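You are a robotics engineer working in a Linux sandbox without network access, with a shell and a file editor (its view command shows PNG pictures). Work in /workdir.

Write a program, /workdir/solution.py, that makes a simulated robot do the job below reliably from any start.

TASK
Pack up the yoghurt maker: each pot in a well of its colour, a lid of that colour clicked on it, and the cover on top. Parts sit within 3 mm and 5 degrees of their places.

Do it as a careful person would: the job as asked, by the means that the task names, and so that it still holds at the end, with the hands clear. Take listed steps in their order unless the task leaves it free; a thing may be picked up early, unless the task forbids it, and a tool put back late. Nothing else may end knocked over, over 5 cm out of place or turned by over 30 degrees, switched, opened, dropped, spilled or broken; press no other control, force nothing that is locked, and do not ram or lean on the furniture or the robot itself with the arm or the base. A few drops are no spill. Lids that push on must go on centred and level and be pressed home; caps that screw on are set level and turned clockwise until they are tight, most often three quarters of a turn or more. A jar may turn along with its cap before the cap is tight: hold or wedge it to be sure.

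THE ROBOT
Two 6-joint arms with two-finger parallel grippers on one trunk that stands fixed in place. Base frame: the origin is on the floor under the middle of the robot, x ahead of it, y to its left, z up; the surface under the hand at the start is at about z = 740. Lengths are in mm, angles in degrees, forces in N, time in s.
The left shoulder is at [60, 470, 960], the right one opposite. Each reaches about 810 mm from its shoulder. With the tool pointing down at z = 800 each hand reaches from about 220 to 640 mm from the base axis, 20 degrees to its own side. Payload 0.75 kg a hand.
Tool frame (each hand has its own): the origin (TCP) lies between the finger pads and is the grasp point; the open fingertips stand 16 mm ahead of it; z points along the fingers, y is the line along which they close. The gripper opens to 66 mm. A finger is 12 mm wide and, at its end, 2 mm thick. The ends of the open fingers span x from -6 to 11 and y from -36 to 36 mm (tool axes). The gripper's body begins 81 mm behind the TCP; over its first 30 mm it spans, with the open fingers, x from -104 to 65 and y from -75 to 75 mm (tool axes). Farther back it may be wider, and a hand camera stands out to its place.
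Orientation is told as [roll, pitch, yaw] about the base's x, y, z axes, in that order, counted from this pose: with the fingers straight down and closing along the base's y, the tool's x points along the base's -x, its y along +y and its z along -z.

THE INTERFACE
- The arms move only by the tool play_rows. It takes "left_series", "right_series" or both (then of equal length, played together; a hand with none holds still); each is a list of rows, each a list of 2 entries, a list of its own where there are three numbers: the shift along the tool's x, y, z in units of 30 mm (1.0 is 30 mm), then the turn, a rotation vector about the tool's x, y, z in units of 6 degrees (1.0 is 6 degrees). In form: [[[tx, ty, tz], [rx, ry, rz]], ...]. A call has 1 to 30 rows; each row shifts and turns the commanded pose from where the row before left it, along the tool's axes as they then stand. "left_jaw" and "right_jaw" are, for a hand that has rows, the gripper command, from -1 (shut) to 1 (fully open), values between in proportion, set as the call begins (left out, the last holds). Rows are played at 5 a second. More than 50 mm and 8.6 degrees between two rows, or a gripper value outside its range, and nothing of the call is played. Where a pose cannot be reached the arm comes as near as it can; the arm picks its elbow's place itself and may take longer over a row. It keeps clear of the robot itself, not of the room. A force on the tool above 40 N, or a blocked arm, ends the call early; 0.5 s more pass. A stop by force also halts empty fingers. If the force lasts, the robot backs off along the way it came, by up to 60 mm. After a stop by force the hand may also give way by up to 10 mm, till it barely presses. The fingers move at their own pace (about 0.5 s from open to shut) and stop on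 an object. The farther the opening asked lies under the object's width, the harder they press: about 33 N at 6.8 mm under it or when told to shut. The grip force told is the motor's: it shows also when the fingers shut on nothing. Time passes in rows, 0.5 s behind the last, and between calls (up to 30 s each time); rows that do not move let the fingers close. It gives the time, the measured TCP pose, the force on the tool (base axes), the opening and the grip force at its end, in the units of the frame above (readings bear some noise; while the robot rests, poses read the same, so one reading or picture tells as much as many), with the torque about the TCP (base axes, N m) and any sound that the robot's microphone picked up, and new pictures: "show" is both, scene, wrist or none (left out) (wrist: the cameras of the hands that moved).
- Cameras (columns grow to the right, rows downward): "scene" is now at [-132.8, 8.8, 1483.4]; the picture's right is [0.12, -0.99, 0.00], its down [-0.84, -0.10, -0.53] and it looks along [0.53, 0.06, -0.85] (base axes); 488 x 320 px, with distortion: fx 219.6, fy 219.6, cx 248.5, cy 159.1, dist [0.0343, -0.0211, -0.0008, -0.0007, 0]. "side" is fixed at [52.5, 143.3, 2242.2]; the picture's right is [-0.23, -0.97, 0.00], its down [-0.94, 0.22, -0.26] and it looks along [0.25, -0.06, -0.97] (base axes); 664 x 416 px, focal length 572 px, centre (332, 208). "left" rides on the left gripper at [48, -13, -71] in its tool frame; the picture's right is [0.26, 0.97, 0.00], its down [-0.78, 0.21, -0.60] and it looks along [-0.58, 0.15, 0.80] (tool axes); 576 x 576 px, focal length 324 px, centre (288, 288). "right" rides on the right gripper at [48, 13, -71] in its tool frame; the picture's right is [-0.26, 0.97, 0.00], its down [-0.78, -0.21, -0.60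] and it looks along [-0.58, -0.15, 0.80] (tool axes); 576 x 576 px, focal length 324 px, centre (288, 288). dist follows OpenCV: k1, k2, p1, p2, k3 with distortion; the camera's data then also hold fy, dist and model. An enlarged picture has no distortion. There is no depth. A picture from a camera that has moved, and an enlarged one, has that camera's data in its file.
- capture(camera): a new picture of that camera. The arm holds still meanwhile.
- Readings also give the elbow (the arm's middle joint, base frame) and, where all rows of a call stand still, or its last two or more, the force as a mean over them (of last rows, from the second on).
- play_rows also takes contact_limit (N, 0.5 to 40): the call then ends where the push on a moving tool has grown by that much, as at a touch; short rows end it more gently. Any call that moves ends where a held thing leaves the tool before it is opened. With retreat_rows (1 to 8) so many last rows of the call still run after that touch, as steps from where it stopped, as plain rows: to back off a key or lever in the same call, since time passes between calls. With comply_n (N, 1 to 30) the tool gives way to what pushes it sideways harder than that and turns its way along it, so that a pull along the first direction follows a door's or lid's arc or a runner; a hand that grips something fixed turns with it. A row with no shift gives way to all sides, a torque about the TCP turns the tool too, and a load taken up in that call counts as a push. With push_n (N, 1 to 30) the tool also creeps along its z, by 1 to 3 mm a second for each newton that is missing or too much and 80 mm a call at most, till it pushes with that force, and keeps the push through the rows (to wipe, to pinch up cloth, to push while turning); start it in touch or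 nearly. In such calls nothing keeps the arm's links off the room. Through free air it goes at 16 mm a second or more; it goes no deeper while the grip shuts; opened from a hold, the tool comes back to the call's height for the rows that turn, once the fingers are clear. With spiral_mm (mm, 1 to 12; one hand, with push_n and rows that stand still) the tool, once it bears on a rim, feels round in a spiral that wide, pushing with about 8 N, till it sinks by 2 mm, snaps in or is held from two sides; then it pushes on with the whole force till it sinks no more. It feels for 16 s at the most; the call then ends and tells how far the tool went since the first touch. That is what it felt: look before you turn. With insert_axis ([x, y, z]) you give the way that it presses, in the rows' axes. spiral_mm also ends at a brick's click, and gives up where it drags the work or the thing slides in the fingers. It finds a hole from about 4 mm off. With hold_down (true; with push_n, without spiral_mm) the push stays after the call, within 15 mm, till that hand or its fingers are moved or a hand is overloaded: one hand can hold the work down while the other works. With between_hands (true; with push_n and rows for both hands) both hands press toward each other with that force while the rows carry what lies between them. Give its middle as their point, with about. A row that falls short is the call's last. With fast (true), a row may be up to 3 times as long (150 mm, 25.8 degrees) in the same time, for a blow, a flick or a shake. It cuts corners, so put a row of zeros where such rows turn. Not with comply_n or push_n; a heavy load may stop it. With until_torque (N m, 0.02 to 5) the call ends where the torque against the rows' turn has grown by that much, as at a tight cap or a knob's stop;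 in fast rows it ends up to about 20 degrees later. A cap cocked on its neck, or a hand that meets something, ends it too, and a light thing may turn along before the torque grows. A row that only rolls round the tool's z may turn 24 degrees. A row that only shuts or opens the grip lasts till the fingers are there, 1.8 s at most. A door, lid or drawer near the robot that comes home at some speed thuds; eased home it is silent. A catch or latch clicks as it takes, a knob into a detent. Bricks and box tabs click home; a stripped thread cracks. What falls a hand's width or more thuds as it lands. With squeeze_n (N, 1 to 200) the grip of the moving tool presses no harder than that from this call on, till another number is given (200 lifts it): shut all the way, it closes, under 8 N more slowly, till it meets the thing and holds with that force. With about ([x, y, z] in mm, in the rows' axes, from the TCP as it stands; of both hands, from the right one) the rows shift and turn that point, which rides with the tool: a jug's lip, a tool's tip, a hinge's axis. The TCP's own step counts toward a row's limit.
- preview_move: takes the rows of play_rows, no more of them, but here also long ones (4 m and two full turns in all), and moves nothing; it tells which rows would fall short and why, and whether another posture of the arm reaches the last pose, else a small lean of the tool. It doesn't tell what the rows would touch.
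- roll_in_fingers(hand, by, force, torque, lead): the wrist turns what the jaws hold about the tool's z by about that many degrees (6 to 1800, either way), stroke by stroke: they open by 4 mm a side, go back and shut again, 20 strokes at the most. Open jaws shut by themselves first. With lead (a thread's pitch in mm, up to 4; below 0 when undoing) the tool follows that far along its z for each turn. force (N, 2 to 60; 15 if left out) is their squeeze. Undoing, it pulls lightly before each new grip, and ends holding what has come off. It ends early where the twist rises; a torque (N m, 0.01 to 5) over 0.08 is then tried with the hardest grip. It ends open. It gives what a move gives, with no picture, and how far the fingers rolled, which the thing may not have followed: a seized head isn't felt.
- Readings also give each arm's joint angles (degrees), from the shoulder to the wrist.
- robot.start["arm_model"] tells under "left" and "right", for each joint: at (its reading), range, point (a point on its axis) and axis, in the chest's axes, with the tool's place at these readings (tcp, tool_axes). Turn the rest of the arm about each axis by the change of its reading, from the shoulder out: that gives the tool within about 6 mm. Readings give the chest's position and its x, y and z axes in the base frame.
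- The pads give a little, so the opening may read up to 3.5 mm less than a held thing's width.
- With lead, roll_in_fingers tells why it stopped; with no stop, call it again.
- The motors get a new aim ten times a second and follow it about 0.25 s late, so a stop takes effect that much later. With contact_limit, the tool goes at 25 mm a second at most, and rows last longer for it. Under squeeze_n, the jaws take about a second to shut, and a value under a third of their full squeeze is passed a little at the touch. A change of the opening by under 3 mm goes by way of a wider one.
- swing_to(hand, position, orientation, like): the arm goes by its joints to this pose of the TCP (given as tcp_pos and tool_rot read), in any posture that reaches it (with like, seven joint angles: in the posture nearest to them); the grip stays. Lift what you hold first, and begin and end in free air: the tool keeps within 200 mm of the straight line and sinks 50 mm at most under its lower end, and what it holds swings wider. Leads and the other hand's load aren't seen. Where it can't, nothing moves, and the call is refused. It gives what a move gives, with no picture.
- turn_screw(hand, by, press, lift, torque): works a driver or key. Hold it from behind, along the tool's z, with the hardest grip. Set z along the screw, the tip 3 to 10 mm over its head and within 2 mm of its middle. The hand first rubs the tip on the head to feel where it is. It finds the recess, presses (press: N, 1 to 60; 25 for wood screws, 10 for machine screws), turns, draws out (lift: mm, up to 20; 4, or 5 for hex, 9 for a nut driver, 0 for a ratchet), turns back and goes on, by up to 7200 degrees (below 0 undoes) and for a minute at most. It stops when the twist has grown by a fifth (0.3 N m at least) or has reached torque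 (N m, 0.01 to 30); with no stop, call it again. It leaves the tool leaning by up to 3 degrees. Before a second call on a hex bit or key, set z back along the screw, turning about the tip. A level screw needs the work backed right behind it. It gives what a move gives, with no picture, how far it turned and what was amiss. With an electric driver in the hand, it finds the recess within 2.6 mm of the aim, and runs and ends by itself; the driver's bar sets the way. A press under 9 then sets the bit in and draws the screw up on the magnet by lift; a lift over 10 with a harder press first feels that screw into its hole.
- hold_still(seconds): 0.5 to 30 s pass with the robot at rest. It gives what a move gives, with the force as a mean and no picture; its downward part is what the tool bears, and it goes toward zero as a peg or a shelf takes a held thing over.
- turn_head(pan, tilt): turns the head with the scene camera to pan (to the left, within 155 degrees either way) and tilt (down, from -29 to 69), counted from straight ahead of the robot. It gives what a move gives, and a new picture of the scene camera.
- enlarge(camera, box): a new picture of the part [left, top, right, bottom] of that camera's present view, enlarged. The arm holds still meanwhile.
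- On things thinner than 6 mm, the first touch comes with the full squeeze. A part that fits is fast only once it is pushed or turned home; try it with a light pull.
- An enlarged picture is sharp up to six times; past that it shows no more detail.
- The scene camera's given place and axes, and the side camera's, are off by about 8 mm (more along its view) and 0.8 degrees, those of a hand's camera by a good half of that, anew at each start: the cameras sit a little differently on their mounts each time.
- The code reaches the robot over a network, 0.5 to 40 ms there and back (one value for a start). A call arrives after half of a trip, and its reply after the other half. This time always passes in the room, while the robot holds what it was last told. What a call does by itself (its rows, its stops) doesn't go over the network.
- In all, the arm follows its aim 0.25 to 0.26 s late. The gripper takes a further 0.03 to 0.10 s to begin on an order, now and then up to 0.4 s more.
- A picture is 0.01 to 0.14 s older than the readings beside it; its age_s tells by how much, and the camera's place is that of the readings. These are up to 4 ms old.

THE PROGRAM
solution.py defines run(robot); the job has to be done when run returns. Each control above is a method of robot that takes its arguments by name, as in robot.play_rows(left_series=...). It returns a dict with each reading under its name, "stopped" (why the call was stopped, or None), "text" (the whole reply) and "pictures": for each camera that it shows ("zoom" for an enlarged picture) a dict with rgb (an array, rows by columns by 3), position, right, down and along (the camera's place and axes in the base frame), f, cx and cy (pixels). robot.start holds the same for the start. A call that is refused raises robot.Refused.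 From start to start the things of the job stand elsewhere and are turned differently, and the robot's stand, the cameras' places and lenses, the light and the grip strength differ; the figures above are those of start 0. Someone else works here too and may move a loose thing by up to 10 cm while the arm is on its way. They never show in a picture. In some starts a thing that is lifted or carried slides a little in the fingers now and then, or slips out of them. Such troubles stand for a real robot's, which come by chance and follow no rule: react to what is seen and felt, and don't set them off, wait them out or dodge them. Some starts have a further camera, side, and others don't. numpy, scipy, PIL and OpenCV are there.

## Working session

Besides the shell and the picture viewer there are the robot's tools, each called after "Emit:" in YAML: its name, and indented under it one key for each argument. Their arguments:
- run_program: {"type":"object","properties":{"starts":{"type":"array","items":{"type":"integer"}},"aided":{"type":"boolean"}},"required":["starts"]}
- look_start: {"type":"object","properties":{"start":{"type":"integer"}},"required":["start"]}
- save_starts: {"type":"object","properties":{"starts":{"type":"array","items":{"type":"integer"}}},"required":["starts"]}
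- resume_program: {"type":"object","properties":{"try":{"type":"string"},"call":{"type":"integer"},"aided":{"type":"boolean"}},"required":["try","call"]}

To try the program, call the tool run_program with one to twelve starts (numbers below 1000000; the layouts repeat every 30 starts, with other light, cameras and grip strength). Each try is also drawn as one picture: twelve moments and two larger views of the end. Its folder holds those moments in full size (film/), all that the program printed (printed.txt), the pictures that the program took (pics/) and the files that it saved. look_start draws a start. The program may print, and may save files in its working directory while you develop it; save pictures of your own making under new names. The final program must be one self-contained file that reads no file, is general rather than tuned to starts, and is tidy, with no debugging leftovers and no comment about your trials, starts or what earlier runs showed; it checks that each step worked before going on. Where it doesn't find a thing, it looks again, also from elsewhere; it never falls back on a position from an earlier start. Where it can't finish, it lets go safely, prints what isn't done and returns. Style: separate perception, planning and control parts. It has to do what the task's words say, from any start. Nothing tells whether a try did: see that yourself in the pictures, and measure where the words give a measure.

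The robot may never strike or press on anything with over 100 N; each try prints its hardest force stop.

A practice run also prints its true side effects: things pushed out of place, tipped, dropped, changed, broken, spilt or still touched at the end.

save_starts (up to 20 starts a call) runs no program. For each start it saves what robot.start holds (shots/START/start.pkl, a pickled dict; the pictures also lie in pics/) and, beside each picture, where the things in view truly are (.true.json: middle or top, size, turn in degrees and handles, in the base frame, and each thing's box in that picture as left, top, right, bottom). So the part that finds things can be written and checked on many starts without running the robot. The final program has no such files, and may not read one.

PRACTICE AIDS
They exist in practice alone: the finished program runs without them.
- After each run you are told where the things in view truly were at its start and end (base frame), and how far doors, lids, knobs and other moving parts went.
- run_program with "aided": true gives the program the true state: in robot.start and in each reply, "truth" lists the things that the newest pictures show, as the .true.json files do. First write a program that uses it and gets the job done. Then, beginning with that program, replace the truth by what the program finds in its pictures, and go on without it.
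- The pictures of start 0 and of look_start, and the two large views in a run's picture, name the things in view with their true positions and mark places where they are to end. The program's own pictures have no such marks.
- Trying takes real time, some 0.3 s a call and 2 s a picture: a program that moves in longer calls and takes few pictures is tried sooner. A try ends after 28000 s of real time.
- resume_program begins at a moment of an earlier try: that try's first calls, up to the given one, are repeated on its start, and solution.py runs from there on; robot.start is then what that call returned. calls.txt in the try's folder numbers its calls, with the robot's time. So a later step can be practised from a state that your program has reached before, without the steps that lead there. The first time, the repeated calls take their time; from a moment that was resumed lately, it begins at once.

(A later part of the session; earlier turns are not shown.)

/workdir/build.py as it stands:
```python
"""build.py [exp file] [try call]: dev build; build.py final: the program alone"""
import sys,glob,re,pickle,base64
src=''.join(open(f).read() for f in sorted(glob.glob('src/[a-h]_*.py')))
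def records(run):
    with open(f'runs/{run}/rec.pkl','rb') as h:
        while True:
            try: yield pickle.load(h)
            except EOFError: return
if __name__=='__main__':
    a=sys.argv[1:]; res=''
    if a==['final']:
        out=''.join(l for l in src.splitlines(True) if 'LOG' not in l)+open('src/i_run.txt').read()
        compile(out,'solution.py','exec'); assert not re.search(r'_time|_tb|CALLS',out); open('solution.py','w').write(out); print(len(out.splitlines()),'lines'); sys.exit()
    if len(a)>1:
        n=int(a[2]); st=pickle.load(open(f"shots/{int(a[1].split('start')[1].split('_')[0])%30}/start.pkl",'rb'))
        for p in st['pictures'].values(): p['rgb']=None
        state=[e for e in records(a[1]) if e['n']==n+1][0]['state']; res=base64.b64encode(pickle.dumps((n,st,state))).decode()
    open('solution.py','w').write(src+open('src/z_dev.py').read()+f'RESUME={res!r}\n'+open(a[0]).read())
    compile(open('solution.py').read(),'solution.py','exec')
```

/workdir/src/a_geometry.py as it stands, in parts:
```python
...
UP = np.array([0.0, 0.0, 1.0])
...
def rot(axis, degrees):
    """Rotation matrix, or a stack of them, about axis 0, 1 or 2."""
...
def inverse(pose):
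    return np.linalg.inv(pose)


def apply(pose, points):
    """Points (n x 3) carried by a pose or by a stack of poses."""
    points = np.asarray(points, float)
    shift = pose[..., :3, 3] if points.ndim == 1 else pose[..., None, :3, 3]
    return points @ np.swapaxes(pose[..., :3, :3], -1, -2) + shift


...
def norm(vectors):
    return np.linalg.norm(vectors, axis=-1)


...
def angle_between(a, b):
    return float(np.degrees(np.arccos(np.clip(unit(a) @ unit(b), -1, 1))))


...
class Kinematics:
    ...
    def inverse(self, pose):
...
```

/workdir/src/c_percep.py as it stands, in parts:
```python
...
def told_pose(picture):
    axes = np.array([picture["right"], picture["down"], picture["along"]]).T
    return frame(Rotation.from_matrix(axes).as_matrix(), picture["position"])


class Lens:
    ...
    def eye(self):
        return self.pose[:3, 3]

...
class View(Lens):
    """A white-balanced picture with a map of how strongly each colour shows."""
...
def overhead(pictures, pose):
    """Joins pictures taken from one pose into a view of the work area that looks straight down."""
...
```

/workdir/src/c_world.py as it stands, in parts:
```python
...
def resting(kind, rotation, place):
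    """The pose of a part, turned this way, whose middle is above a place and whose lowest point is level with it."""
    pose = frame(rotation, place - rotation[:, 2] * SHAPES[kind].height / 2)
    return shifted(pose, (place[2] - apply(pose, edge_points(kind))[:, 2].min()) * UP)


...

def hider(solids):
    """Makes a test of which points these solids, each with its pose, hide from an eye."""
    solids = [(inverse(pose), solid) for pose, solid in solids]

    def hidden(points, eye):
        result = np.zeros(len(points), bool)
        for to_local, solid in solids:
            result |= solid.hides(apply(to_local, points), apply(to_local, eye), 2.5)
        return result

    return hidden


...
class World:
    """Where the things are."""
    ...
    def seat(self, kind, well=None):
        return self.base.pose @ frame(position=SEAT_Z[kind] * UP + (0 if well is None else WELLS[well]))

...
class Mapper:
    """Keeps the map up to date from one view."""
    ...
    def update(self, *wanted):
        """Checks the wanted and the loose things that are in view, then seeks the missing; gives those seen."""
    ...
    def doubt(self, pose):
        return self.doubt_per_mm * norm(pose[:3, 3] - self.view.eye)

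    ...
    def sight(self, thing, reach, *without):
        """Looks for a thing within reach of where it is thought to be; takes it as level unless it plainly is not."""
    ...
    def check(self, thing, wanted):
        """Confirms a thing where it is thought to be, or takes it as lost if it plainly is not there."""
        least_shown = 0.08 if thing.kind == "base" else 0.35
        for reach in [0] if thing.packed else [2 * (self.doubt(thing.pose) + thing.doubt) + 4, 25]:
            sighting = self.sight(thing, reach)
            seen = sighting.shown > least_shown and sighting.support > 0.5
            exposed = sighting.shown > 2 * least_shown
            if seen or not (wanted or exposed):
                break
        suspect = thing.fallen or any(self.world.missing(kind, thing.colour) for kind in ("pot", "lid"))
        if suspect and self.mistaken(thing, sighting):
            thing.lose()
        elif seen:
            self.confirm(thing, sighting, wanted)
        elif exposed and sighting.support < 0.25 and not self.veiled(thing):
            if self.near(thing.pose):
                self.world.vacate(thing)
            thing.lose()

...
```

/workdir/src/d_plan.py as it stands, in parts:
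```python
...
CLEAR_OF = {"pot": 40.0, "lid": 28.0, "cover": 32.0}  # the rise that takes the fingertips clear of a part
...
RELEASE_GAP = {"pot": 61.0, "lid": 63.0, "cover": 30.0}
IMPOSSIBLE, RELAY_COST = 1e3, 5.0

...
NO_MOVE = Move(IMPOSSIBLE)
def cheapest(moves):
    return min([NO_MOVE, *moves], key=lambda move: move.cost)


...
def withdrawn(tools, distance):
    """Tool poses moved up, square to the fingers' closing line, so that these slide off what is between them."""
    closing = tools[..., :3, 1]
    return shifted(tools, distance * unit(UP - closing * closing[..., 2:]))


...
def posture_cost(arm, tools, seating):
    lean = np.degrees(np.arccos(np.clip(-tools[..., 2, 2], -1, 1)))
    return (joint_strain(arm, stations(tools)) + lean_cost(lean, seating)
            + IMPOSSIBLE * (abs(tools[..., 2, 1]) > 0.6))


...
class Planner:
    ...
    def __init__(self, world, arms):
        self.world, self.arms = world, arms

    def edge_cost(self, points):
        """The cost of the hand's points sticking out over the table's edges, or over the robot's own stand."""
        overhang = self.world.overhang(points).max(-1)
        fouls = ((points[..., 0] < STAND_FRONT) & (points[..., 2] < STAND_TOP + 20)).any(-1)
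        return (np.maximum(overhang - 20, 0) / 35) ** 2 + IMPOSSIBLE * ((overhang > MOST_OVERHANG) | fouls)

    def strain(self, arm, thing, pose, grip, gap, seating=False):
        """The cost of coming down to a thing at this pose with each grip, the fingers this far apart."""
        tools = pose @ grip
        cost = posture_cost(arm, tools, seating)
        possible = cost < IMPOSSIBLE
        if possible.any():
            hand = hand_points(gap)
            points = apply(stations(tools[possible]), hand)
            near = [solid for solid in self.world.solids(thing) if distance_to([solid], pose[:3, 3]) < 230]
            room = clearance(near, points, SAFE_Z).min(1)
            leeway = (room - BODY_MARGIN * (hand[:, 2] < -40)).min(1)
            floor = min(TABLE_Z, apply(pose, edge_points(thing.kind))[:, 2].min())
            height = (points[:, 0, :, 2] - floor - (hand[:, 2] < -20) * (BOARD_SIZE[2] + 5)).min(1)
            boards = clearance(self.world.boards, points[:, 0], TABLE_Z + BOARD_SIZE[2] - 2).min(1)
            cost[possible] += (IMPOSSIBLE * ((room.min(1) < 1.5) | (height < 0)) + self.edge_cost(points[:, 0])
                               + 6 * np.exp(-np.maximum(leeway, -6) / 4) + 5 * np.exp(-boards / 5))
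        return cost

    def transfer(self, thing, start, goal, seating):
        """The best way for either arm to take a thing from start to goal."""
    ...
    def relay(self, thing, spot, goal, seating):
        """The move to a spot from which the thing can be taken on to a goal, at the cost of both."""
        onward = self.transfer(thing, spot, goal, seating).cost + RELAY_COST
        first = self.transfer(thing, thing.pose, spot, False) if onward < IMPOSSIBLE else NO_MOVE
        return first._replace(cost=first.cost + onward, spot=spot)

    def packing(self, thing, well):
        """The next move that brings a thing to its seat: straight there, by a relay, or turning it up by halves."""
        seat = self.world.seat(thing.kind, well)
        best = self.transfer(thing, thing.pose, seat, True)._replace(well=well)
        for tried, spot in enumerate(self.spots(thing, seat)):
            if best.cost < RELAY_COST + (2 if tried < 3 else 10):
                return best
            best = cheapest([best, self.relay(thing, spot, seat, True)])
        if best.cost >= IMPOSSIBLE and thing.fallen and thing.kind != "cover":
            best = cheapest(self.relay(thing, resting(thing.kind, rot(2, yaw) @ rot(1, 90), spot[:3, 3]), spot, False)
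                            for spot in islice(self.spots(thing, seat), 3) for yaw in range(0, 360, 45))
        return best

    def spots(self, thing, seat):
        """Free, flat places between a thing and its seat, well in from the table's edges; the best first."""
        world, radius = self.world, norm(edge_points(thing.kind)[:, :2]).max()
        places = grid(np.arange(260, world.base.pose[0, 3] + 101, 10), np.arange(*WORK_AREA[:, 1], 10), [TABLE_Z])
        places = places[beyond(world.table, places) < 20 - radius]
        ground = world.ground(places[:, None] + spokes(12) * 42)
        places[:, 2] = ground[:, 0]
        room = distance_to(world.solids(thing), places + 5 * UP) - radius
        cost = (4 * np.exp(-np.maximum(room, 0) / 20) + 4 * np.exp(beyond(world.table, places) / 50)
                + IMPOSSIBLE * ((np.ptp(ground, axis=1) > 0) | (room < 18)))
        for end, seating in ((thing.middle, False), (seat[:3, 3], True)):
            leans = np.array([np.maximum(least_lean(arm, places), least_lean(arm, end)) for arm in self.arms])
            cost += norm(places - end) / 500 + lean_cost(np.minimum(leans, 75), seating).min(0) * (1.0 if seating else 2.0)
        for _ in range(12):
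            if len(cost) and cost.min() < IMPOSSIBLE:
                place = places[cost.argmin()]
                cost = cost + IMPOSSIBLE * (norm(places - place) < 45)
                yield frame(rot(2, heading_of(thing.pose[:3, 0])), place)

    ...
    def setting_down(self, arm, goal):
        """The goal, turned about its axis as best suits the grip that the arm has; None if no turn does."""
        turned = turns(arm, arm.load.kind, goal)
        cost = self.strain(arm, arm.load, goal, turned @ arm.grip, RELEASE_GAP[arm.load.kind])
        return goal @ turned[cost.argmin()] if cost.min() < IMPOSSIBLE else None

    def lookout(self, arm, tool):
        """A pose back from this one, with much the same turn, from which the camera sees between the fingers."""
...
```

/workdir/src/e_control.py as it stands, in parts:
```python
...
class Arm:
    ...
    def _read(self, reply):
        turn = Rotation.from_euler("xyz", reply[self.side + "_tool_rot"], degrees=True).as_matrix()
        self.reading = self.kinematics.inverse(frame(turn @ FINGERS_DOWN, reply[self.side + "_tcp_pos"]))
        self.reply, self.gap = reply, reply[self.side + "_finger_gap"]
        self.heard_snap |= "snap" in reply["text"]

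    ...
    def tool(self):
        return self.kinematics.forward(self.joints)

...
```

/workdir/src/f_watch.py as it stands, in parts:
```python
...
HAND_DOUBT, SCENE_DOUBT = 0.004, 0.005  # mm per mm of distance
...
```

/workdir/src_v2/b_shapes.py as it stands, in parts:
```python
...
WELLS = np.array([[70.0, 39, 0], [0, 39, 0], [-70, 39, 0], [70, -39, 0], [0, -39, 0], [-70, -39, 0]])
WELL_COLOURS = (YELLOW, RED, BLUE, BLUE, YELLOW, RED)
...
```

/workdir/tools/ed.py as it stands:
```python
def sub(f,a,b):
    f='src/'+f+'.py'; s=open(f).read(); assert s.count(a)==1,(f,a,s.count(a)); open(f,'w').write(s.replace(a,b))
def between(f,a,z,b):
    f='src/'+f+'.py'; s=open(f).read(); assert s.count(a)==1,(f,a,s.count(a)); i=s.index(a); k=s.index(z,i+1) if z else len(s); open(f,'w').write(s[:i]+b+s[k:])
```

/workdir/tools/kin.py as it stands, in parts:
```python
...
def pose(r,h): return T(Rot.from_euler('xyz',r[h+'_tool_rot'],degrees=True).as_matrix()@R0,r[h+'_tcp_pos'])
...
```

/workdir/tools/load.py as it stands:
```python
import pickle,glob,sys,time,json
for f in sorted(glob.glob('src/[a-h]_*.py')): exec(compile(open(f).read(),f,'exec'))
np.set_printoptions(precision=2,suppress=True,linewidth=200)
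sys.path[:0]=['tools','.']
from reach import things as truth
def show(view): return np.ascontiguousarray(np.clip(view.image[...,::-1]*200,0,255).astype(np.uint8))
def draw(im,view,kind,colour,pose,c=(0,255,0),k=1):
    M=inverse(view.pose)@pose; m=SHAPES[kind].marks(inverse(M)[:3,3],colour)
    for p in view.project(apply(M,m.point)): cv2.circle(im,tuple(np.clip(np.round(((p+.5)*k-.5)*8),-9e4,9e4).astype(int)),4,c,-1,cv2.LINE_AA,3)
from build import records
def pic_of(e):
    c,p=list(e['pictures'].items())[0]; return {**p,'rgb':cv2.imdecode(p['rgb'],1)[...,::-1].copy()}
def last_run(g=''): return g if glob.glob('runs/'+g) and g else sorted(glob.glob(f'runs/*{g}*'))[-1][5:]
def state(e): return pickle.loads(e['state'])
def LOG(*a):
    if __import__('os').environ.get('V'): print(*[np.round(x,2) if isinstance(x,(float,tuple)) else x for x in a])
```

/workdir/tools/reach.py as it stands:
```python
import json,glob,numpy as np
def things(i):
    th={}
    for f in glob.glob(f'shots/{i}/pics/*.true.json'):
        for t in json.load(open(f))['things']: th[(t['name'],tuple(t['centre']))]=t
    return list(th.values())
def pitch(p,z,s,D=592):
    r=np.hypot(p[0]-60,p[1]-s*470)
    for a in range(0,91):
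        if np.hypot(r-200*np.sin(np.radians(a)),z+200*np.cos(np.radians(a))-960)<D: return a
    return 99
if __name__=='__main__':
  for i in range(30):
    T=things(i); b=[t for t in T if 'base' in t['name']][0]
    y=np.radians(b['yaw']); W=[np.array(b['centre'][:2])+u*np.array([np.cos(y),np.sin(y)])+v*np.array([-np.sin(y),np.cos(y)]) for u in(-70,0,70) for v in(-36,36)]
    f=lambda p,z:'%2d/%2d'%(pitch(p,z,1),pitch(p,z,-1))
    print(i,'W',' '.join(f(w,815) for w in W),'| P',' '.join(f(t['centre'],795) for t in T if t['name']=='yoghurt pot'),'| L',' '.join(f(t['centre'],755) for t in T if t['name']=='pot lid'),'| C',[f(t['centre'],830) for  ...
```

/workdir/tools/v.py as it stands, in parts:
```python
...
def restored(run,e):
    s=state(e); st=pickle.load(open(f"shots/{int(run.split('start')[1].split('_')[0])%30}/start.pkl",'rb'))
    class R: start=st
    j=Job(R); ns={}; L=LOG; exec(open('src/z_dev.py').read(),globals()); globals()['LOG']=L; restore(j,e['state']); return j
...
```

```bash
cd /workdir && cat src/g_handle.py src/h_job.py src/i_run.txt src/z_dev.py full.py
```

```text
# ======================================================================================
# Control: taking parts and setting them down
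# ======================================================================================

CLICK_FORCES = (14, 22)
PUSHING_FORCE, PUSHING_GAP = 24, 20.0
SEATING_TRIES = 3
# The cover's way in: its lean toward one corner, that corner's distance inside the rim's, and its height.
COVER_STEPS = ((2.2, 4, 13), (2.2, 4, 3), (2.2, -4, 3), (1, -4, 3), (0, -3, 2), (0, 0, -1))


class Handler:
    """The skills of the hands. Each checks its outcome and raises Setback if that is wrong."""

    def __init__(self, world, planner, watcher):
        self.world, self.planner, self.watcher = world, planner, watcher

    def take(self, arm, thing, grip):
        """Picks a thing up, unless a closer look calls for another plan; tells whether it did."""
        gap, rise = GRASP_GAP[thing.kind], CLEAR_OF[thing.kind]
        self.watcher.park(but=arm)
        arm.travel(flight(arm, self.planner.lookout(arm, withdrawn(thing.pose @ grip, rise))))
        for close in (False, True):
            planned = thing.pose
            if thing not in self.watcher.look(arm, thing) and (thing.lost or not close):
                self.world.vacate(thing)
                raise Setback(f"the {thing} is not where it was")
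            grip = regripped(thing, planned, grip)
            tool = thing.pose @ grip
            if (norm(thing.pose[:3, 3] - planned[:3, 3]) > 30 or angle_between(thing.pose[:3, 2], planned[:3, 2]) > 15
                    or self.planner.strain(arm, thing, thing.pose, grip[None], gap)[0] >= IMPOSSIBLE):
                return False
            if not close:
                arm.set_jaw(gap)
                arm.glide(withdrawn(tool, rise), CARRYING)
        arm.settle(withdrawn(tool, rise), 4)
        arm.glide(tool)
        arm.settle(tool, 4)
        arm.set_jaw(0)
        LOG("  gap", arm.gap, arm.miss(tool), thing.pose[:3, 3], tilt_of(thing.pose))
        if not arm.holds(thing):
            raise Setback(f"the fingers missed the {thing}")
        arm.load, arm.grip, thing.held = thing, inverse(squared(thing.kind, inverse(arm.tool) @ thing.pose)), True
        return True

    def approach(self, arm, goal, heights, seating=True):
        """Carries the load to above its place and lowers it by stages, looking in between.

        goal() tells where the load belongs by the latest look; that pose is given back.
        """
        load, turned = arm.load, self.planner.setting_down(arm, goal())
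        if turned is None:
            raise Setback(f"there is no way to set the {load} down there")
        arm.travel(self.planner.carriage(arm, shifted(turned @ arm.grip, heights[0] * UP)))
        for height in heights[1:]:
            self.watcher.look(arm, *[self.world.base] * seating)
            turned = nearest_turn(load.kind, goal(), load.pose)
            tool = shifted(turned @ arm.grip, height * UP)
            if seating and not arm.load_seen:
                raise Setback(f"the {load} is not where the hand took it")
            if seating and (self.world.base.lost or norm(arm.miss(tool)[:2]) > 35):
                raise Setback("the base is not where it was")
            arm.glide(tool)
        _n = CALLS()  # LOG
        arm.settle(tool)
        LOG("  settled", CALLS() - _n, arm.miss(tool))
        return turned

    def let_go(self, arm):
        """Opens the fingers, draws back and looks; tells whether it saw what was left."""
        thing, above = arm.load, withdrawn(arm.tool, CLEAR_OF[arm.load.kind])
        self.world.place(thing, arm.tool @ inverse(arm.grip), 3)
        arm.set_jaw(RELEASE_GAP[thing.kind])
        arm.load, thing.held = None, False
        arm.glide(above)
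        arm.set_jaw(OPEN_GAP)
        arm.glide(self.planner.lookout(arm, above), CARRYING)
        return thing in self.watcher.look(arm, thing)

    def put_down(self, arm, spot):
        goal = self.approach(arm, lambda: spot, (22, 8), seating=False)
        arm.glide(goal @ arm.grip, CREEPING, free=False)
        arm.press(4)
        self.let_go(arm)

    def set_aside(self, arm):
        """Puts the load on a free spot; failing that, lowers it where it is."""
        load = arm.load
        load.pose = arm.tool @ inverse(arm.grip)
        for rotation in (np.eye(3), load.pose[:3, :3] @ rot(2, -heading_of(load.pose[:3, 0]))):
            for spot in self.planner.spots(load, load.pose):
                goal = resting(load.kind, rotation @ spot[:3, :3], spot[:3, 3])
                if self.planner.setting_down(arm, goal) is not None:
                    return self.put_down(arm, goal)
        drop = (load.points[:, 2] - self.world.relief(load.points, 0, load)).min()
        arm.glide(shifted(arm.tool, -drop * UP), free=False)
        return self.let_go(arm)

    def pack(self, arm, well):
        """Seats the load in the base, trying again where it catches."""
        thing = arm.load
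        seat = {"pot": self.seat_pot, "lid": self.seat_lid, "cover": self.seat_cover}[thing.kind]
        if not any(seat(arm, well) for _ in range(SEATING_TRIES)):
            raise Setback(f"the {thing} does not go into its place")
        attitude = arm.tool[:3, :3]
        if thing.kind == "lid":
            arm.grip = inverse(nearest_turn("lid", self.world.mouth(well), thing.pose)) @ arm.tool
        thing.packed = thing.kind != "lid" or arm.heard_snap
        seen = self.let_go(arm) or thing.kind == "lid" or self.watcher.inspect(thing)
        if thing.kind == "lid" and not thing.packed:
            self.push_home(arm, thing, well, attitude)
        LOG("  left", pose_to_twist(inverse(self.world.seat(thing.kind, well)) @ thing.pose), seen and self.world.sits(thing, well))
        if not (seen and thing.packed and self.world.sits(thing, well)):
            thing.lose()
            raise Setback(f"the {thing} does not sit in its place")

    def seat_pot(self, arm, well):
        depth = RING_Z - WELL_FLOOR_Z
        tool = self.approach(arm, lambda: self.world.seat("pot", well), (depth + 34, depth + 14, depth + 5)) @ arm.grip
        arm.glide(shifted(tool, (depth - 10) * UP), CREEPING, free=False)
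        LOG("  enter", arm.miss(tool))
        if arm.miss(tool)[2] > depth - 5:
            arm.press(4)
        if arm.miss(tool)[2] > depth - 5:
            return False
        arm.glide(shifted(tool, -UP), 6, free=False)
        if arm.miss(tool)[2] > 3:
            arm.press(6)
        LOG("  floor", arm.miss(tool))
        return arm.miss(tool)[2] < 6

    def seat_lid(self, arm, well):
        tool = self.approach(arm, lambda: self.world.mouth(well), (40, 22, 14)) @ arm.grip
        arm.heard_snap = False
        arm.glide(shifted(tool, 2 * UP), CREEPING, free=False)
        LOG("  enter", arm.miss(tool))
        for force in CLICK_FORCES:
            if arm.miss(tool)[2] > 7:
                arm.press(4)
            if arm.miss(tool)[2] > 7:
                return False
            try:
                arm.press(force)
            except Setback:
                if not arm.heard_snap:
                    raise
            LOG("  pressed", force, arm.miss(tool), arm.heard_snap)
            if arm.heard_snap:
                return True
        return arm.miss(tool)[2] < 4

    def push_home(self, arm, lid, well, attitude):
        """Presses with the fingertips on the middle of a lid that did not click in the grip."""
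        seat = self.world.mouth(well)
        tip = min(np.array(finger_section(0, 0)) * [1, 0, 1], key=lambda corner: (attitude @ corner)[2])
        tool = frame(attitude, top_of("lid", seat) - attitude @ tip)
        arm.set_jaw(PUSHING_GAP)
        arm.glide(shifted(tool, 14 * UP))
        arm.settle(shifted(tool, 14 * UP), 4)
        arm.glide(tool, CREEPING, free=False)
        arm.press(PUSHING_FORCE)
        LOG("  pushed", arm.miss(tool), arm.heard_snap)
        if arm.heard_snap or arm.miss(tool)[2] < 2.5:
            self.world.place(lid, seat, 1)
            lid.packed = True
        arm.glide(shifted(tool, 25 * UP))
        arm.set_jaw(OPEN_GAP)

    def seat_cover(self, arm, _):
        """Dips one corner inside the rim, slides it into the rim's corner, and lets the cover down level."""
        goal = self.approach(arm, lambda: self.world.seat("cover"), (70, 40, 20))
        corner = COVER_SIZE * [0.5, 0.5, 0]
        for lean, inside, height in COVER_STEPS:
            pose = swung(goal @ frame(position=[-inside, -inside, height]), rot(0, -lean) @ rot(1, lean), corner)
            arm.glide(pose @ arm.grip, CREEPING, free=height > 10)
            if height > 10:
                arm.settle(pose @ arm.grip, 3)
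        arm.press(6)
        LOG("  cover", pose_to_twist(inverse(goal) @ arm.tool @ inverse(arm.grip)))
        return arm.miss(goal @ arm.grip)[2] < 2.5

    def take_stock(self, arm):
        """After a setback: notes a load that is gone, and takes an empty hand out of the way."""
        load = arm.load
        arm.unflip()
        if load and arm.gap > 4:
            return
        if load:
            place = (arm.tool @ inverse(arm.grip))[:3, 3]
            load.pose = frame(position=[*place[:2], self.world.relief(place, 0, load)])
            load.lose()
            arm.load = None
        if arm.gap < 4:
            arm.travel(flight(arm, shifted(arm.tool, 30 * UP)))
        arm.set_jaw(OPEN_GAP)
        if arm.tool[2, 3] < SAFE_Z:
            arm.glide(withdrawn(arm.tool, 45))


# ======================================================================================
# The job
# ======================================================================================

MOST_STEPS, MOST_SETBACKS_IN_A_ROW = 70, 8


class Job:
    """Pots first, then lids, then the cover; after a setback it takes stock and goes on."""

    def __init__(self, robot):
        self.arms = [Arm(robot, side) for side in ("left", "right")]
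        self.world = World()
        self.planner = Planner(self.world, self.arms)
        self.watcher = Watcher(robot, self.world, self.planner, self.arms)
        self.handler = Handler(self.world, self.planner, self.watcher)
        self.upset = False
        self.not_found = 0

    def tidy(self):
        """Leaves both hands empty and free to move."""
        for arm in self.arms:
            if self.upset:
                self.handler.take_stock(arm)
            if arm.load:
                self.handler.set_aside(arm)
        self.upset = False

    def step(self):
        """Does the next thing toward the goal."""
        world, watcher = self.world, self.watcher
        self.tidy()
        if watcher.scene_mount is None:
            watcher.begin()
            LOG(len(world.things), "things")
        if world.lacking > self.not_found:
            watcher.search()
        self.not_found = world.lacking
        if world.stage() == "cover":
            watcher.inspect(*(thing for thing in world.things if thing.clicked))
        move = self.planner.next_move()
        if move.cost >= IMPOSSIBLE:
            self.not_found = 0
            for thing in world.things:
                if thing.kind == world.stage() and not thing.packed:
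                    thing.lose()
            raise Setback(f"no {world.stage()} is in sight and in reach")
        LOG("MOVE", move.arm.side, str(move.thing), move.well, move.spot is not None and (move.spot[:3, 3], tilt_of(move.spot)), move.cost, np.degrees(np.arctan2(-move.grip[2, 0], -move.grip[2, 2])))
        if self.handler.take(move.arm, move.thing, move.grip):
            if move.spot is None:
                self.handler.pack(move.arm, move.well)
            else:
                self.handler.put_down(move.arm, move.spot)

    def attempt(self, action):
        """Tells whether an action went through."""
        try:
            action()
            return True
        except Exception as setback:
            print(f"Setback: {setback}.")
            LOG("SETBACK", setback if isinstance(setback, Setback) else _tb.format_exc())
            self.upset = True
            return False

    def progress(self):
        return sum(thing.packed for thing in self.world.things)

    def work(self):
        setbacks = best = 0
        for _ in range(MOST_STEPS):
            setbacks += not self.attempt(self.step)
            if self.progress() > best:
                setbacks, best = 0, self.progress()
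            if setbacks >= MOST_SETBACKS_IN_A_ROW or not self.undone():
                break
        for action in (self.tidy, self.watcher.park):
            any(self.attempt(action) for _ in range(3))
        LOG("END", self.undone())

    def undone(self):
        """What is still to do, in words."""
        if self.world.base is None:
            return ["everything, as the base was not found"]
        return [kind if well is None else f"{COLOURS[WELL_COLOURS[well]]} {kind}"
                for kind in SEAT_Z for well in self.world.open_wells(kind)]


def run(robot):
    job = Job(robot)
    job.work()
    undone = job.undone()
    print(f"Not done: {', '.join(undone)}." if undone else "The yoghurt maker is packed.")
import pickle as _pk, time as _time, base64 as _b64, traceback as _tb
np.set_printoptions(precision=2, suppress=True, linewidth=220)
_N = [0]; _LOGF = []; _REC = []
def CALLS(): return _N[0]
def LOG(*a):
    def f(x):
        if isinstance(x, (float, np.floating)): return '%.2f' % x
        if isinstance(x, tuple): return '(' + ' '.join(f(y) for y in x) + ')'
        return str(x)
    with open('log.txt', 'a') as h: h.write('%3d ' % _N[0] + ' '.join(f(x) for x in a) + '\n')
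class _Spy:
    def __init__(s, r): s._r = r; s.start = r.start; s.Refused = r.Refused
    def __getattr__(s, k):
        fn = getattr(s._r, k)
        def call(**kw):
            _N[0] += 1; r = fn(**kw)
            e = {a: b for a, b in r.items() if a != 'pictures'}; e['n'] = _N[0]; e['call'] = k; e['kw'] = kw; e['pictures'] = {}
            for c, p in r.get('pictures', {}).items():
                e['pictures'][c] = {**p, 'rgb': cv2.imencode('.jpg', p['rgb'][..., ::-1], [cv2.IMWRITE_JPEG_QUALITY, 97, cv2.IMWRITE_JPEG_SAMPLING_FACTOR, cv2.IMWRITE_JPEG_SAMPLING_FACTOR_444])[1]}
            if _JOB: e['state'] = dump(_JOB[0])
            with open('rec.pkl', 'ab') as h: _pk.dump(e, h)
            return r
        return call
_JOB = []
def dump(j):
    w = j.world
    return _pk.dumps(dict(base=w.base and vars(w.base), things=[vars(t) for t in w.things], boards=[(p, tuple(b)) for p, b in w.boards], table=w.table, scene=j.watcher.scene_mount,
        arms=[dict(command=a.command, way=a.way, offsets=a.offsets, mount=a.mount, grip=a.grip, load=None if a.load is None else w.things.index(a.load), reading=a.reading, gap=a.gap) for a in j.arms]))
def restore(j, d):
    d = _pk.loads(d); w = j.world; T = lambda t: Thing(**{k: v for k, v in t.items() if k in Thing.__dataclass_fields__}); w.base = d['base'] and T(d['base']); w.things = [T(t) for t in d['things']]; w.boards = [(p, Box(*b)) for p, b in d['boards']]; w.table = d['table']; j.watcher.scene_mount = d['scene']
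    for a, e in zip(j.arms, d['arms']):
        vars(a).update(e); a.load = None if e['load'] is None else w.things[e['load']]
def make_job(robot):
    robot = _Spy(robot)
    if RESUME:
        n, start, state = _pk.loads(_b64.b64decode(RESUME)); _N[0] = n; robot.start = start
        start.setdefault('text', '')
        for p in start['pictures'].values(): p['rgb'] = np.zeros((2, 2, 3))
    j = Job(robot); _JOB.append(j)
    if RESUME: restore(j, state)
    return j
def run(robot):
    global MOST_SETBACKS_IN_A_ROW
    MOST_SETBACKS_IN_A_ROW = 4
    j=make_job(robot)
    try: j.work()
    except Exception: LOG(_tb.format_exc()); print('CRASH')
```

```bash
cd /workdir && cat tools/look.py tools/ed.py S env.sh; ls runs | tail -30; ls tools
```

```text
"""look.py run:n ...: redoes these looks with the present code, from the map as it was before (chain with +: keep the new map)"""
exec(open('tools/v.py').read().split("if __name__")[0])
def relook(run,R,n,j=None):
    e=R[n]; j0=restored(run,e); ja=restored(run,R.get(n+1,e)); side=list(e['pictures'])[0]; arm=j0.arms[side=='right']; arm._read(e)
    view=View(pic_of(e),arm.tool@arm.mount); w=(j or j0).world
    before={t:(t.pose,t.lost) for t in w.others()}
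    near=min((t for t in w.things if not t.held),key=lambda t:norm(t.middle-arm.tool[:3,3]))
    wanted=[] if arm.load or norm(near.middle-arm.tool[:3,3])>150 else [near]
    t0=time.process_time(); seen=Mapper(w,view,HAND_DOUBT,arm.solids).update(*wanted)
    return (j or j0),ja,view,seen,before,time.process_time()-t0
if __name__=='__main__':
  ims=[]; j=None; cache={}
  for a in sys.argv[1:]:
    g,n=a.lstrip('+').split(':'); n=int(n); run=last_run(g); R=cache.get(run) or cache.setdefault(run,{e['n']:e for e in records(run)})
    j,ja,v,seen,before,dt=relook(run,R,n,j if a[0]=='+' else None); im=show(v)
    print(a,'%.1fs'%dt,*[f"| {t} {'LOST' if t.lost else ''} {t.pose[:3,3].round()} tilt {tilt_of(t.pose):.0f}" for t in j.world.others() if t.lost or t not in before or before[t][1] or norm(before[t][0][:3,3]-t.pose[:3,3])>6])
    for t in j.world.others():
        if apply(inverse(v.pose),t.pose[:3,3])[2]>30 and not t.lost: draw(im,v,t.kind,t.colour,t.pose,(0,255,0) if t in seen else (255,0,255))
    cv2.putText(im,a,(5,20),0,.7,(255,255,0),2); ims.append(im)
  while len(ims)%3 and len(ims)>3: ims.append(ims[0]*0)
  cv2.imwrite('views/a.png',np.vstack([np.hstack(ims[i:i+3]) for i in range(0,len(ims),3)]))
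def sub(f,a,b):
    f='src/'+f+'.py'; s=open(f).read(); assert s.count(a)==1,(f,a,s.count(a)); open(f,'w').write(s.replace(a,b))
def between(f,a,z,b):
    f='src/'+f+'.py'; s=open(f).read(); assert s.count(a)==1,(f,a,s.count(a)); i=s.index(a); k=s.index(z,i+1) if z else len(s); open(f,'w').write(s[:i]+b+s[k:])
#!/bin/bash
cd /workdir; python tools/s.py "$@"
export OMP_NUM_THREADS=1 OPENBLAS_NUM_THREADS=1 MALLOC_TRIM_THRESHOLD_=1000000000 MALLOC_MMAP_THRESHOLD_=1000000000
024_start11
025_start12
025_start13
025_start14
025_start15
025_start16
025_start17
025_start18
025_start19
025_start20
025_start21
025_start22
025_start23
026_start21
027_start16
028_start23
029_start23
030_start23
031_start21
031_start24
031_start25
031_start26
031_start27
031_start28
031_start29
031_start32
031_start36
031_start44
031_start46
031_start70
an1.py
an2.py
an3.py
an4.py
bench.py
bench2.py
c.py
cal.py
cal_base.py
cal_fing.py
cal_parts.py
cal_pot.py
col.py
cov.py
ed.py
fing.py
fing2.py
ih.py
ih2.py
ih3.py
j.py
kin.py
lead.py
load.py
look.py
m.py
m2.py
mont.py
ov_pot.py
probe_survey.py
r.py
reach.py
s.py
short.py
summ.py
t1.py
t2.py
t3.py
t4.py
v.py
v2.py
vis.py
```

```bash
cd /workdir && . ./env.sh && cat tools/v.py | head -40; python - <<'E'
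import sys; sys.path.insert(0,'tools')
from ed import *
sub('c_world','''            seen = sighting.shown > least_shown and sighting.support > 0.5
''','''            seen = (sighting.shown > least_shown and sighting.support > 0.5) or glimpsed(thing, sighting)
''')
sub('c_world','''def hider(solids):
''','''def glimpsed(thing, sighting):
    """Whether the little that a load leaves to be seen of the base's rings is enough to tell a small shift."""
    shift = norm(apply(sighting.pose, WELLS) - apply(thing.pose, WELLS)).max()
    return thing.kind == "base" and sighting.shown > 0.025 and sighting.support > 0.65 and shift < 8


def hider(solids):
''')
E
```

```text
"""v.py glob n1 n2 ...: pictures of these calls with the map (state after) drawn in"""
exec(open('tools/load.py').read())
def restored(run,e):
    s=state(e); st=pickle.load(open(f"shots/{int(run.split('start')[1].split('_')[0])%30}/start.pkl",'rb'))
    class R: start=st
    j=Job(R); ns={}; L=LOG; exec(open('src/z_dev.py').read(),globals()); globals()['LOG']=L; restore(j,e['state']); return j
def scene(run,R,n,after=1):
    j=restored(run,R[n+after] if n+after in R else R[n]); e=R[n]; c=list(e['pictures'])[0]
    arm=j.arms[(c if c!='zoom' else e['kw']['camera'])=='right']
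    if e['call']=='play_rows': arm._read(e)
    return j,arm,View(pic_of(e),arm.tool@arm.mount)
if __name__=='__main__' and sys.argv[0].endswith('v.py'):
    run=last_run(sys.argv[1]); R={e['n']:e for e in records(run)}; ims=[]
    for n in map(int,sys.argv[2:]):
        j,arm,v=scene(run,R,n); im=show(v)
        for t in [j.world.base,*j.world.things]:
            if apply(inverse(v.pose),t.pose[:3,3])[2]>30: draw(im,v,t.kind,t.colour,t.pose,(0,0,255) if t.lost else (0,255,0))
        cv2.putText(im,str(n),(5,20),0,.7,(255,255,0),2); ims.append(im)
    while len(ims)%3 and len(ims)>3: ims.append(ims[0]*0)
    cv2.imwrite('views/a.png',np.vstack([np.hstack(ims[i:i+3]) for i in range(0,len(ims),3)]))
```

```bash
cd /workdir && . ./env.sh && cat tools/load.py; cat > tools/reg0.py <<'E'
"""reg0.py [glob]: redoes the first overhead mapping of these runs with the present code"""
exec(open('tools/v.py').read().split("if __name__")[0])
import glob,os
for run in sorted(os.path.basename(p) for g in (sys.argv[1:] or ['025*','031*']) for p in glob.glob('runs/'+g)):
    R=[]
    for e in records(run):
        R.append(e); s=state(e) if 'state' in e else None
        if s and s['things']: break
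    pics=[pic_of(e) for e in R if e['call']=='enlarge' and e['kw']['camera']=='scene']
    j=restored(run,R[-1]); old=list(j.world.things); w=j.world; w.things=[]; w.table=World().table
    view=overhead(pics,told_pose(pics[0])@j.watcher.scene_mount); t0=time.process_time()
    Mapper(w,view,SCENE_DOUBT).update()
    d=[min([norm(t.pose[:3,3]-o.pose[:3,3]) for o in old if (o.kind,o.colour)==(t.kind,t.colour)] or [-1]) for t in w.things]
    print(run,len(old),len(w.things),'%.1f'%max(d),'%.0fs'%(time.process_time()-t0),flush=True)
E
timeout 570 python tools/reg0.py
```

```text
import pickle,glob,sys,time,json
for f in sorted(glob.glob('src/[a-h]_*.py')): exec(compile(open(f).read(),f,'exec'))
np.set_printoptions(precision=2,suppress=True,linewidth=200)
sys.path[:0]=['tools','.']
from reach import things as truth
def show(view): return np.ascontiguousarray(np.clip(view.image[...,::-1]*200,0,255).astype(np.uint8))
def draw(im,view,kind,colour,pose,c=(0,255,0),k=1):
    M=inverse(view.pose)@pose; m=SHAPES[kind].marks(inverse(M)[:3,3],colour)
    for p in view.project(apply(M,m.point)): cv2.circle(im,tuple(np.clip(np.round(((p+.5)*k-.5)*8),-9e4,9e4).astype(int)),4,c,-1,cv2.LINE_AA,3)
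from build import records
def pic_of(e):
    c,p=list(e['pictures'].items())[0]; return {**p,'rgb':cv2.imdecode(p['rgb'],1)[...,::-1].copy()}
def last_run(g=''): return g if glob.glob('runs/'+g) and g else sorted(glob.glob(f'runs/*{g}*'))[-1][5:]
def state(e): return pickle.loads(e['state'])
def LOG(*a):
    if __import__('os').environ.get('V'): print(*[np.round(x,2) if isinstance(x,(float,tuple)) else x for x in a])
025_start12 13 13 0.1 11s
025_start13 12 12 0.1 15s
025_start14 13 13 0.1 15s
025_start15 13 13 0.0 15s
025_start16 13 13 3.8 11s
025_start17 13 13 0.1 12s
025_start18 13 13 0.0 12s
025_start19 13 13 0.4 12s
025_start20 12 12 0.0 13s
025_start21 13 13 0.0 14s
025_start22 13 13 0.1 13s
025_start23 13 13 0.1 14s
031_start21 13 13 0.2 14s
031_start24 13 13 0.3 13s
031_start25 13 13 0.1 13s
031_start26 13 13 0.7 12s
031_start27 13 13 0.0 14s
031_start28 13 13 9.3 11s
031_start29 13 13 0.1 12s
031_start32 13 13 0.1 13s
031_start36 13 13 0.2 15s
031_start44 13 13 0.0 10s
031_start46 13 13 0.1 15s
031_start70 11 11 0.1 10s
```

```bash
cd /workdir && grep -n "glimpsed" src/*.py && diff -rq src src_v2; ls runs | tail -2
```

```text
src/c_world.py:125:def glimpsed(thing, sighting):
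src/c_world.py:345:            seen = (sighting.shown > least_shown and sighting.support > 0.5) or glimpsed(thing, sighting)
Files src/a_geometry.py and src_v2/a_geometry.py differ
Files src/c_percep.py and src_v2/c_percep.py differ
Files src/c_world.py and src_v2/c_world.py differ
Files src/d_plan.py and src_v2/d_plan.py differ
Files src/e_control.py and src_v2/e_control.py differ
Files src/f_watch.py and src_v2/f_watch.py differ
Files src/g_handle.py and src_v2/g_handle.py differ
031_start46
031_start70
```

```bash
cd /workdir && . ./env.sh && cat > tools/reg1.py <<'E'
"""reg1.py runs: base fits with a load in hand: shown, support, shift at the target"""
exec(open('tools/v.py').read().split("if __name__")[0])
for g in sys.argv[1:]:
    run=last_run(g); out=[]
    for e in records(run):
        if e['call']!='play_rows' or not e['pictures']: continue
        j=restored(run,e); arm=j.arms[list(e['pictures'])[0]=='right']
        if not arm.load or j.world.base is None: continue
        arm._read(e); v=View(pic_of(e),arm.tool@arm.mount); arm.load.pose=arm.tool@inverse(arm.grip); b=j.world.base
        m=Mapper(j.world,v,HAND_DOUBT,arm.solids); s=m.sight(b,2*(m.doubt(b.pose)+b.doubt)+4)
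        if s.shown<=0.08 and glimpsed(b,s):
            p=arm.load.pose[:3,3]; out.append('%d:%s %.2f/%.2f %.1f'%(e['n'],arm.load.kind[0],s.shown,s.support,norm((apply(s.pose@inverse(b.pose),p)-p)[:2])))
    print(run,*out,sep=' | ',flush=True)
E
timeout 500 python tools/reg1.py 031_start24 031_start25 031_start26 031_start27 031_start32 031_start44
```

```text
031_start24 | 305:l 0.06/0.88 0.3 | 307:l 0.07/0.89 0.2 | 395:l 0.08/0.97 2.2 | 397:l 0.07/1.00 0.3 | 467:l 0.03/0.77 5.8 | 488:l 0.06/0.93 4.8 | 497:l 0.05/0.90 5.1
031_start25 | 176:p 0.06/0.74 0.8 | 178:p 0.06/0.76 0.8 | 307:l 0.04/0.82 0.6
031_start26 | 93:p 0.04/1.00 2.4 | 177:p 0.03/1.00 2.2 | 201:p 0.08/0.95 0.3 | 332:l 0.07/0.93 1.3 | 355:l 0.06/0.70 1.0 | 357:l 0.05/0.80 0.9
031_start27 | 193:p 0.07/0.79 2.2 | 227:p 0.07/1.00 0.8 | 294:l 0.08/0.97 0.3 | 384:l 0.06/1.00 0.1 | 386:l 0.05/1.00 0.2
031_start32 | 136:p 0.07/0.79 2.9 | 232:p 0.03/0.93 3.9
031_start44 | 202:p 0.06/1.00 0.6 | 204:p 0.06/0.98 0.5 | 227:l 0.08/1.00 0.4
```

```bash
cd /workdir && . ./env.sh && python - <<'E'
import sys; sys.path.insert(0,'tools')
from ed import *
sub('d_plan','''        self.world, self.arms = world, arms

    def edge_cost''','''        self.world, self.arms = world, arms
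        self.mishaps = {arm: [] for arm in arms}  # the tool's poses when steps failed

    def wariness(self, arm, tools):
        """The cost of tool poses much like those in which a step has failed before."""
        return sum(MISHAP_COST * (norm(tools[:, :3, 3] - failed[:3, 3]) < 70) * (norm(tools - failed)[:, :3].max(1) < 1e9)
                   for failed in self.mishaps[arm])

    def edge_cost''')
between('d_plan','''        return sum(MISHAP_COST''','''    def edge_cost''','''        changes = (inverse(failed) @ tools for failed in self.mishaps[arm])
        return sum(MISHAP_COST * (norm(change[:, :3, 3]) < 70) * (norm(change[:, :3, :3] - np.eye(3)).max(1) < 0.25)
                   for change in changes)

''')
sub('d_plan','''        cost = posture_cost(arm, tools, seating)
        possible''','''        cost = posture_cost(arm, tools, seating) + self.wariness(arm, tools)
        possible''')
sub('d_plan','IMPOSSIBLE, RELAY_COST = 1e3, 5.0','IMPOSSIBLE, RELAY_COST, MISHAP_COST = 1e3, 5.0, 1.5')
sub('h_job','''            self.upset = True
            return False''','''            self.upset = True
            for arm in self.arms:
                self.planner.mishaps[arm].append(arm.tool)
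            return False''')
E
cat > tools/t5.py <<'E'
"""t5.py: fallen parts at random: is there a move, and does the lookout keep the part in view?"""
exec(open('tools/v.py').read().split("if __name__")[0])
rng=np.random.default_rng(1)
for g in sys.argv[1:]:
    run=last_run(g)
    for e in records(run):
        if 'state' in e and len(state(e)['things'])==13: break
    for k in range(6):
        j=restored(run,e); w=j.world; kind=['pot','pot','lid'][k%3]; t=[t for t in w.things if t.kind==kind][k]
        spots=list(j.planner.spots(t,w.seat(kind,0))); s=spots[rng.integers(len(spots))]
        t.pose=resting(kind,rot(2,rng.uniform(0,360))@rot(1,90 if kind=='pot' else 180),s[:3,3])
        well=WELL_COLOURS.index(t.colour); out=[]
        for step in range(4):
            t0=time.process_time(); m=j.planner.packing(t,well)
            if m.cost>=IMPOSSIBLE: out.append('NONE'); break
            tool=t.pose@m.grip; lo=j.planner.lookout(m.arm,withdrawn(tool,CLEAR_OF[kind]))
            px=lambda T:(lambda p:(p[:2]/p[2]*324+288).round())(apply(inverse(T@m.arm.mount),t.middle))
            out.append('%s c%.0f lean%.0f %s %s %.0fs'%(m.arm.side[0],m.cost,angle_between(tool[:3,2],-UP),px(lo),px(withdrawn(tool,CLEAR_OF[kind])),time.process_time()-t0))
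            if m.spot is None: break
            m.arm.load,m.arm.grip=t,m.grip; t.pose=j.planner.setting_down(m.arm,m.spot); m.arm.load=None
        print(run,kind,*out,sep=' | ',flush=True)
E
timeout 560 python tools/t5.py 031_start24 031_start25 031_start26 031_start27
```

```text
031_start24 | pot | l c12 lean23 [289. 159.] [289. 204.] 2s | l c0 lean0 [289. 154.] [289. 193.] 0s
031_start24 | pot | l c15 lean40 [287. 166.] [287. 213.] 5s | l c1 lean7 [292. 142.] [293. 178.] 0s
031_start24 | lid | l c22 lean40 [281. 199.] [275. 274.] 34s | l c14 lean42 [289. 170.] [279. 260.] 3s | l c2 lean15 [293. 151.] [295. 198.] 0s
031_start24 | pot | l c10 lean53 [289. 161.] [303. 160.] 3s
031_start24 | pot | l c9 lean35 [290. 157.] [294. 186.] 2s | l c1 lean15 [296. 128.] [298. 160.] 0s
031_start24 | lid | NONE
031_start25 | pot | r c8 lean51 [294. 117.] [291. 131.] 3s
031_start25 | pot | r c9 lean53 [294. 117.] [291. 131.] 2s
031_start25 | lid | r c28 lean30 [306. 171.] [316. 240.] 27s | r c22 lean38 [305. 170.] [315. 239.] 9s | r c1 lean20 [295. 125.] [298. 164.] 0s
031_start25 | pot | l c11 lean45 [290. 171.] [303. 171.] 3s | l c0 lean0 [294. 144.] [296. 180.] 0s
031_start25 | pot | r c13 lean38 [300. 143.] [308. 201.] 1s | r c4 lean35 [288.  87.] [281.  82.] 0s
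031_start25 | lid | NONE
031_start26 | pot | l c7 lean50 [296. 114.] [306. 124.] 1s
031_start26 | pot | r c15 lean25 [285. 145.] [285. 185.] 2s | l c2 lean20 [299.  96.] [305. 116.] 0s
031_start26 | lid | NONE
031_start26 | pot | r c11 lean10 [297. 195.] [302. 252.] 28s | r c11 lean43 [285. 146.] [290. 205.] 3s | l c1 lean15 [297. 106.] [301. 129.] 0s
031_start26 | pot | r c10 lean53 [279. 121.] [270. 136.] 2s
031_start26 | lid | NONE
031_start27 | pot | l c12 lean20 [291. 175.] [284. 257.] 20s | r c8 lean51 [287. 129.] [281. 149.] 1s
031_start27 | pot | r c9 lean41 [296. 165.] [301. 228.] 1s | l c0 lean0 [300. 131.] [299. 184.] 0s
031_start27 | lid | r c11 lean40 [301. 193.] [307. 268.] 27s | l c8 lean50 [306. 131.] [320. 163.] 2s
031_start27 | pot | l c9 lean0 [289. 185.] [289. 239.] 16s | r c9 lean36 [292. 150.] [289. 177.] 2s | l c1 lean7 [300. 134.] [304. 168.] 0s
031_start27 | pot | l c9 lean0 [289. 185.] [289. 239.] 16s | r c9 lean36 [292. 150.] [289. 177.] 2s | l c1 lean7 [300. 134.] [304. 168.] 0s
031_start27 | lid | NONE
```

```bash
cd /workdir && . ./env.sh && cat > tools/t6.py <<'E'
"""t6.py: why a flipped lid finds no way"""
exec(open('tools/v.py').read().split("if __name__")[0])
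rng=np.random.default_rng(1)
for g in sys.argv[1:]:
    run=last_run(g)
    for e in records(run):
        if 'state' in e and len(state(e)['things'])==13: break
    for k in range(2):
        j=restored(run,e); w=j.world; P=j.planner; kind='lid'; t=[t for t in w.things if t.kind==kind][k]
        for n,p in enumerate([p for p in w.things if p.kind=='pot']): p.pose=w.seat('pot',n); p.packed=True
        spots=list(P.spots(t,w.seat(kind,0))); s=spots[rng.integers(len(spots))]
        t.pose=resting(kind,rot(1,180),s[:3,3]); seat=w.seat(kind,WELL_COLOURS.index(t.colour)); out=[]; t0=time.process_time()
        for spot in P.spots(t,seat):
            on=[resting(kind,rot(2,yaw)@rot(1,90),spot[:3,3]) for yaw in range(0,360,45)]
            b=np.array([P.transfer(t,o,spot,False).cost for o in on]); a=np.array([P.transfer(t,t.pose,o,False).cost if c<IMPOSSIBLE else 1e3 for o,c in zip(on,b)])
            out.append('%d,%d:%.0f/%.0f'%(*spot[:2,3],b.min(),min((a+b).min(),1000)))
        print(run,t.pose[:2,3].round(),*out,'%.0fs'%(time.process_time()-t0),flush=True)
E
timeout 570 python tools/t6.py 031_start24 031_start25 031_start26 031_start27
```

```text
031_start24 [380. 480.] 390,380:6/15 380,430:4/10 380,480:5/11 420,-20:4/10 540,370:1000/1000 440,370:25/1000 340,400:4/9 370,-30:3/8 470,-20:4/12 360,180:4/11 400,-70:3/8 340,510:4/10 96s
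031_start24 [360. 210.] 420,-20:4/10 380,-50:3/9 470,-20:4/12 360,220:4/21 430,370:12/1000 350,170:4/10 370,270:4/13 430,-70:3/9 390,450:7/16 350,120:4/10 540,370:1000/1000 380,500:7/14 145s
031_start25 [ 380. -300.] 510,-130:4/24 510,-300:3/6 460,-110:4/1000 460,-300:3/6 510,-250:3/6 510,-180:3/7 380,-300:3/6 420,-390:3/8 470,-390:3/7 340,-270:3/6 510,-420:3/9 370,-390:3/8 59s
031_start25 [ 480. -390.] 500,-210:3/7 490,-260:3/6 490,-160:3/8 460,-300:3/6 450,-190:3/6 440,-250:3/6 450,-130:3/10 410,-300:2/6 500,-110:4/1000 480,-390:3/8 430,-390:3/9 400,-180:3/7 53s
031_start26 [400. -70.] 400,-70:4/9 350,-80:3/7 460,-180:3/7 420,-150:3/6 460,-230:3/6 410,-200:3/6 380,-120:3/7 410,-250:3/6 490,-140:4/7 370,-170:3/6 480,320:1000/1000 440,-100:4/11 76s
031_start26 [470. 320.] 370,320:17/1000 480,320:1000/1000 400,-60:4/1000 360,-90:3/1000 410,-110:3/1000 360,-140:3/1000 460,-110:4/1000 53s
031_start27 [ 420. -120.] 350,-40:4/9 300,-40:4/1000 380,-80:4/8 300,330:1000/1000 300,380:20/1000 300,430:47/54 460,-180:3/7 420,-120:3/8 300,480:1000/1000 460,-230:3/6 410,-230:2/7 460,-330:3/8 78s
```

```bash
cd /workdir && . ./env.sh && python - <<'E'
import sys; sys.path.insert(0,'tools')
from ed import *
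between('d_plan','''        if best.cost >= IMPOSSIBLE and thing.fallen and thing.kind != "cover":''','''    def spots(self''','''        if best.cost >= IMPOSSIBLE and thing.fallen and thing.kind != "cover":
            return self.turning(thing, seat)
        return best

    def turning(self, thing, seat):
        """The move that lays an overturned part on its side, or else takes it as it lies to a roomier spot."""
        kind, best, spots = thing.kind, NO_MOVE, list(self.spots(thing, seat))
        for tried, spot in enumerate(spots):
            if tried < 3 or best.cost >= IMPOSSIBLE:
                sides = (resting(kind, rot(2, yaw) @ rot(1, 90), spot[:3, 3]) for yaw in range(0, 360, 45))
                best = cheapest([best, *(self.relay(thing, side, spot, False) for side in sides)])
        if best.cost < IMPOSSIBLE:
            return best
        goals = (resting(kind, thing.pose[:3, :3], spot[:3, 3]) for spot in spots if norm(spot[:3, 3] - thing.middle) > 80)
        return cheapest(self.transfer(thing, thing.pose, goal, False)._replace(spot=goal) for goal in goals)

''')
sub('d_plan','''straight there, by a relay, or turning it up by halves."""''','''straight there, by a relay, or turning it up by halves."""''')
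E
timeout 560 python tools/t5.py 031_start26 | grep lid
```

```text
031_start26 | lid | r c36 lean48 [274. 111.] [264. 132.] 44s | r c12 lean47 [290. 173.] [295. 243.] 3s | r c1 lean15 [281. 135.] [279. 176.] 0s
031_start26 | lid | r c19 lean53 [273. 107.] [261. 128.] 30s | l c8 lean50 [299. 115.] [310. 137.] 3s
```

```bash
cd /workdir && python build.py full.py && rm -rf src_v3 && cp -r src src_v3
```

```text
(no output)
```

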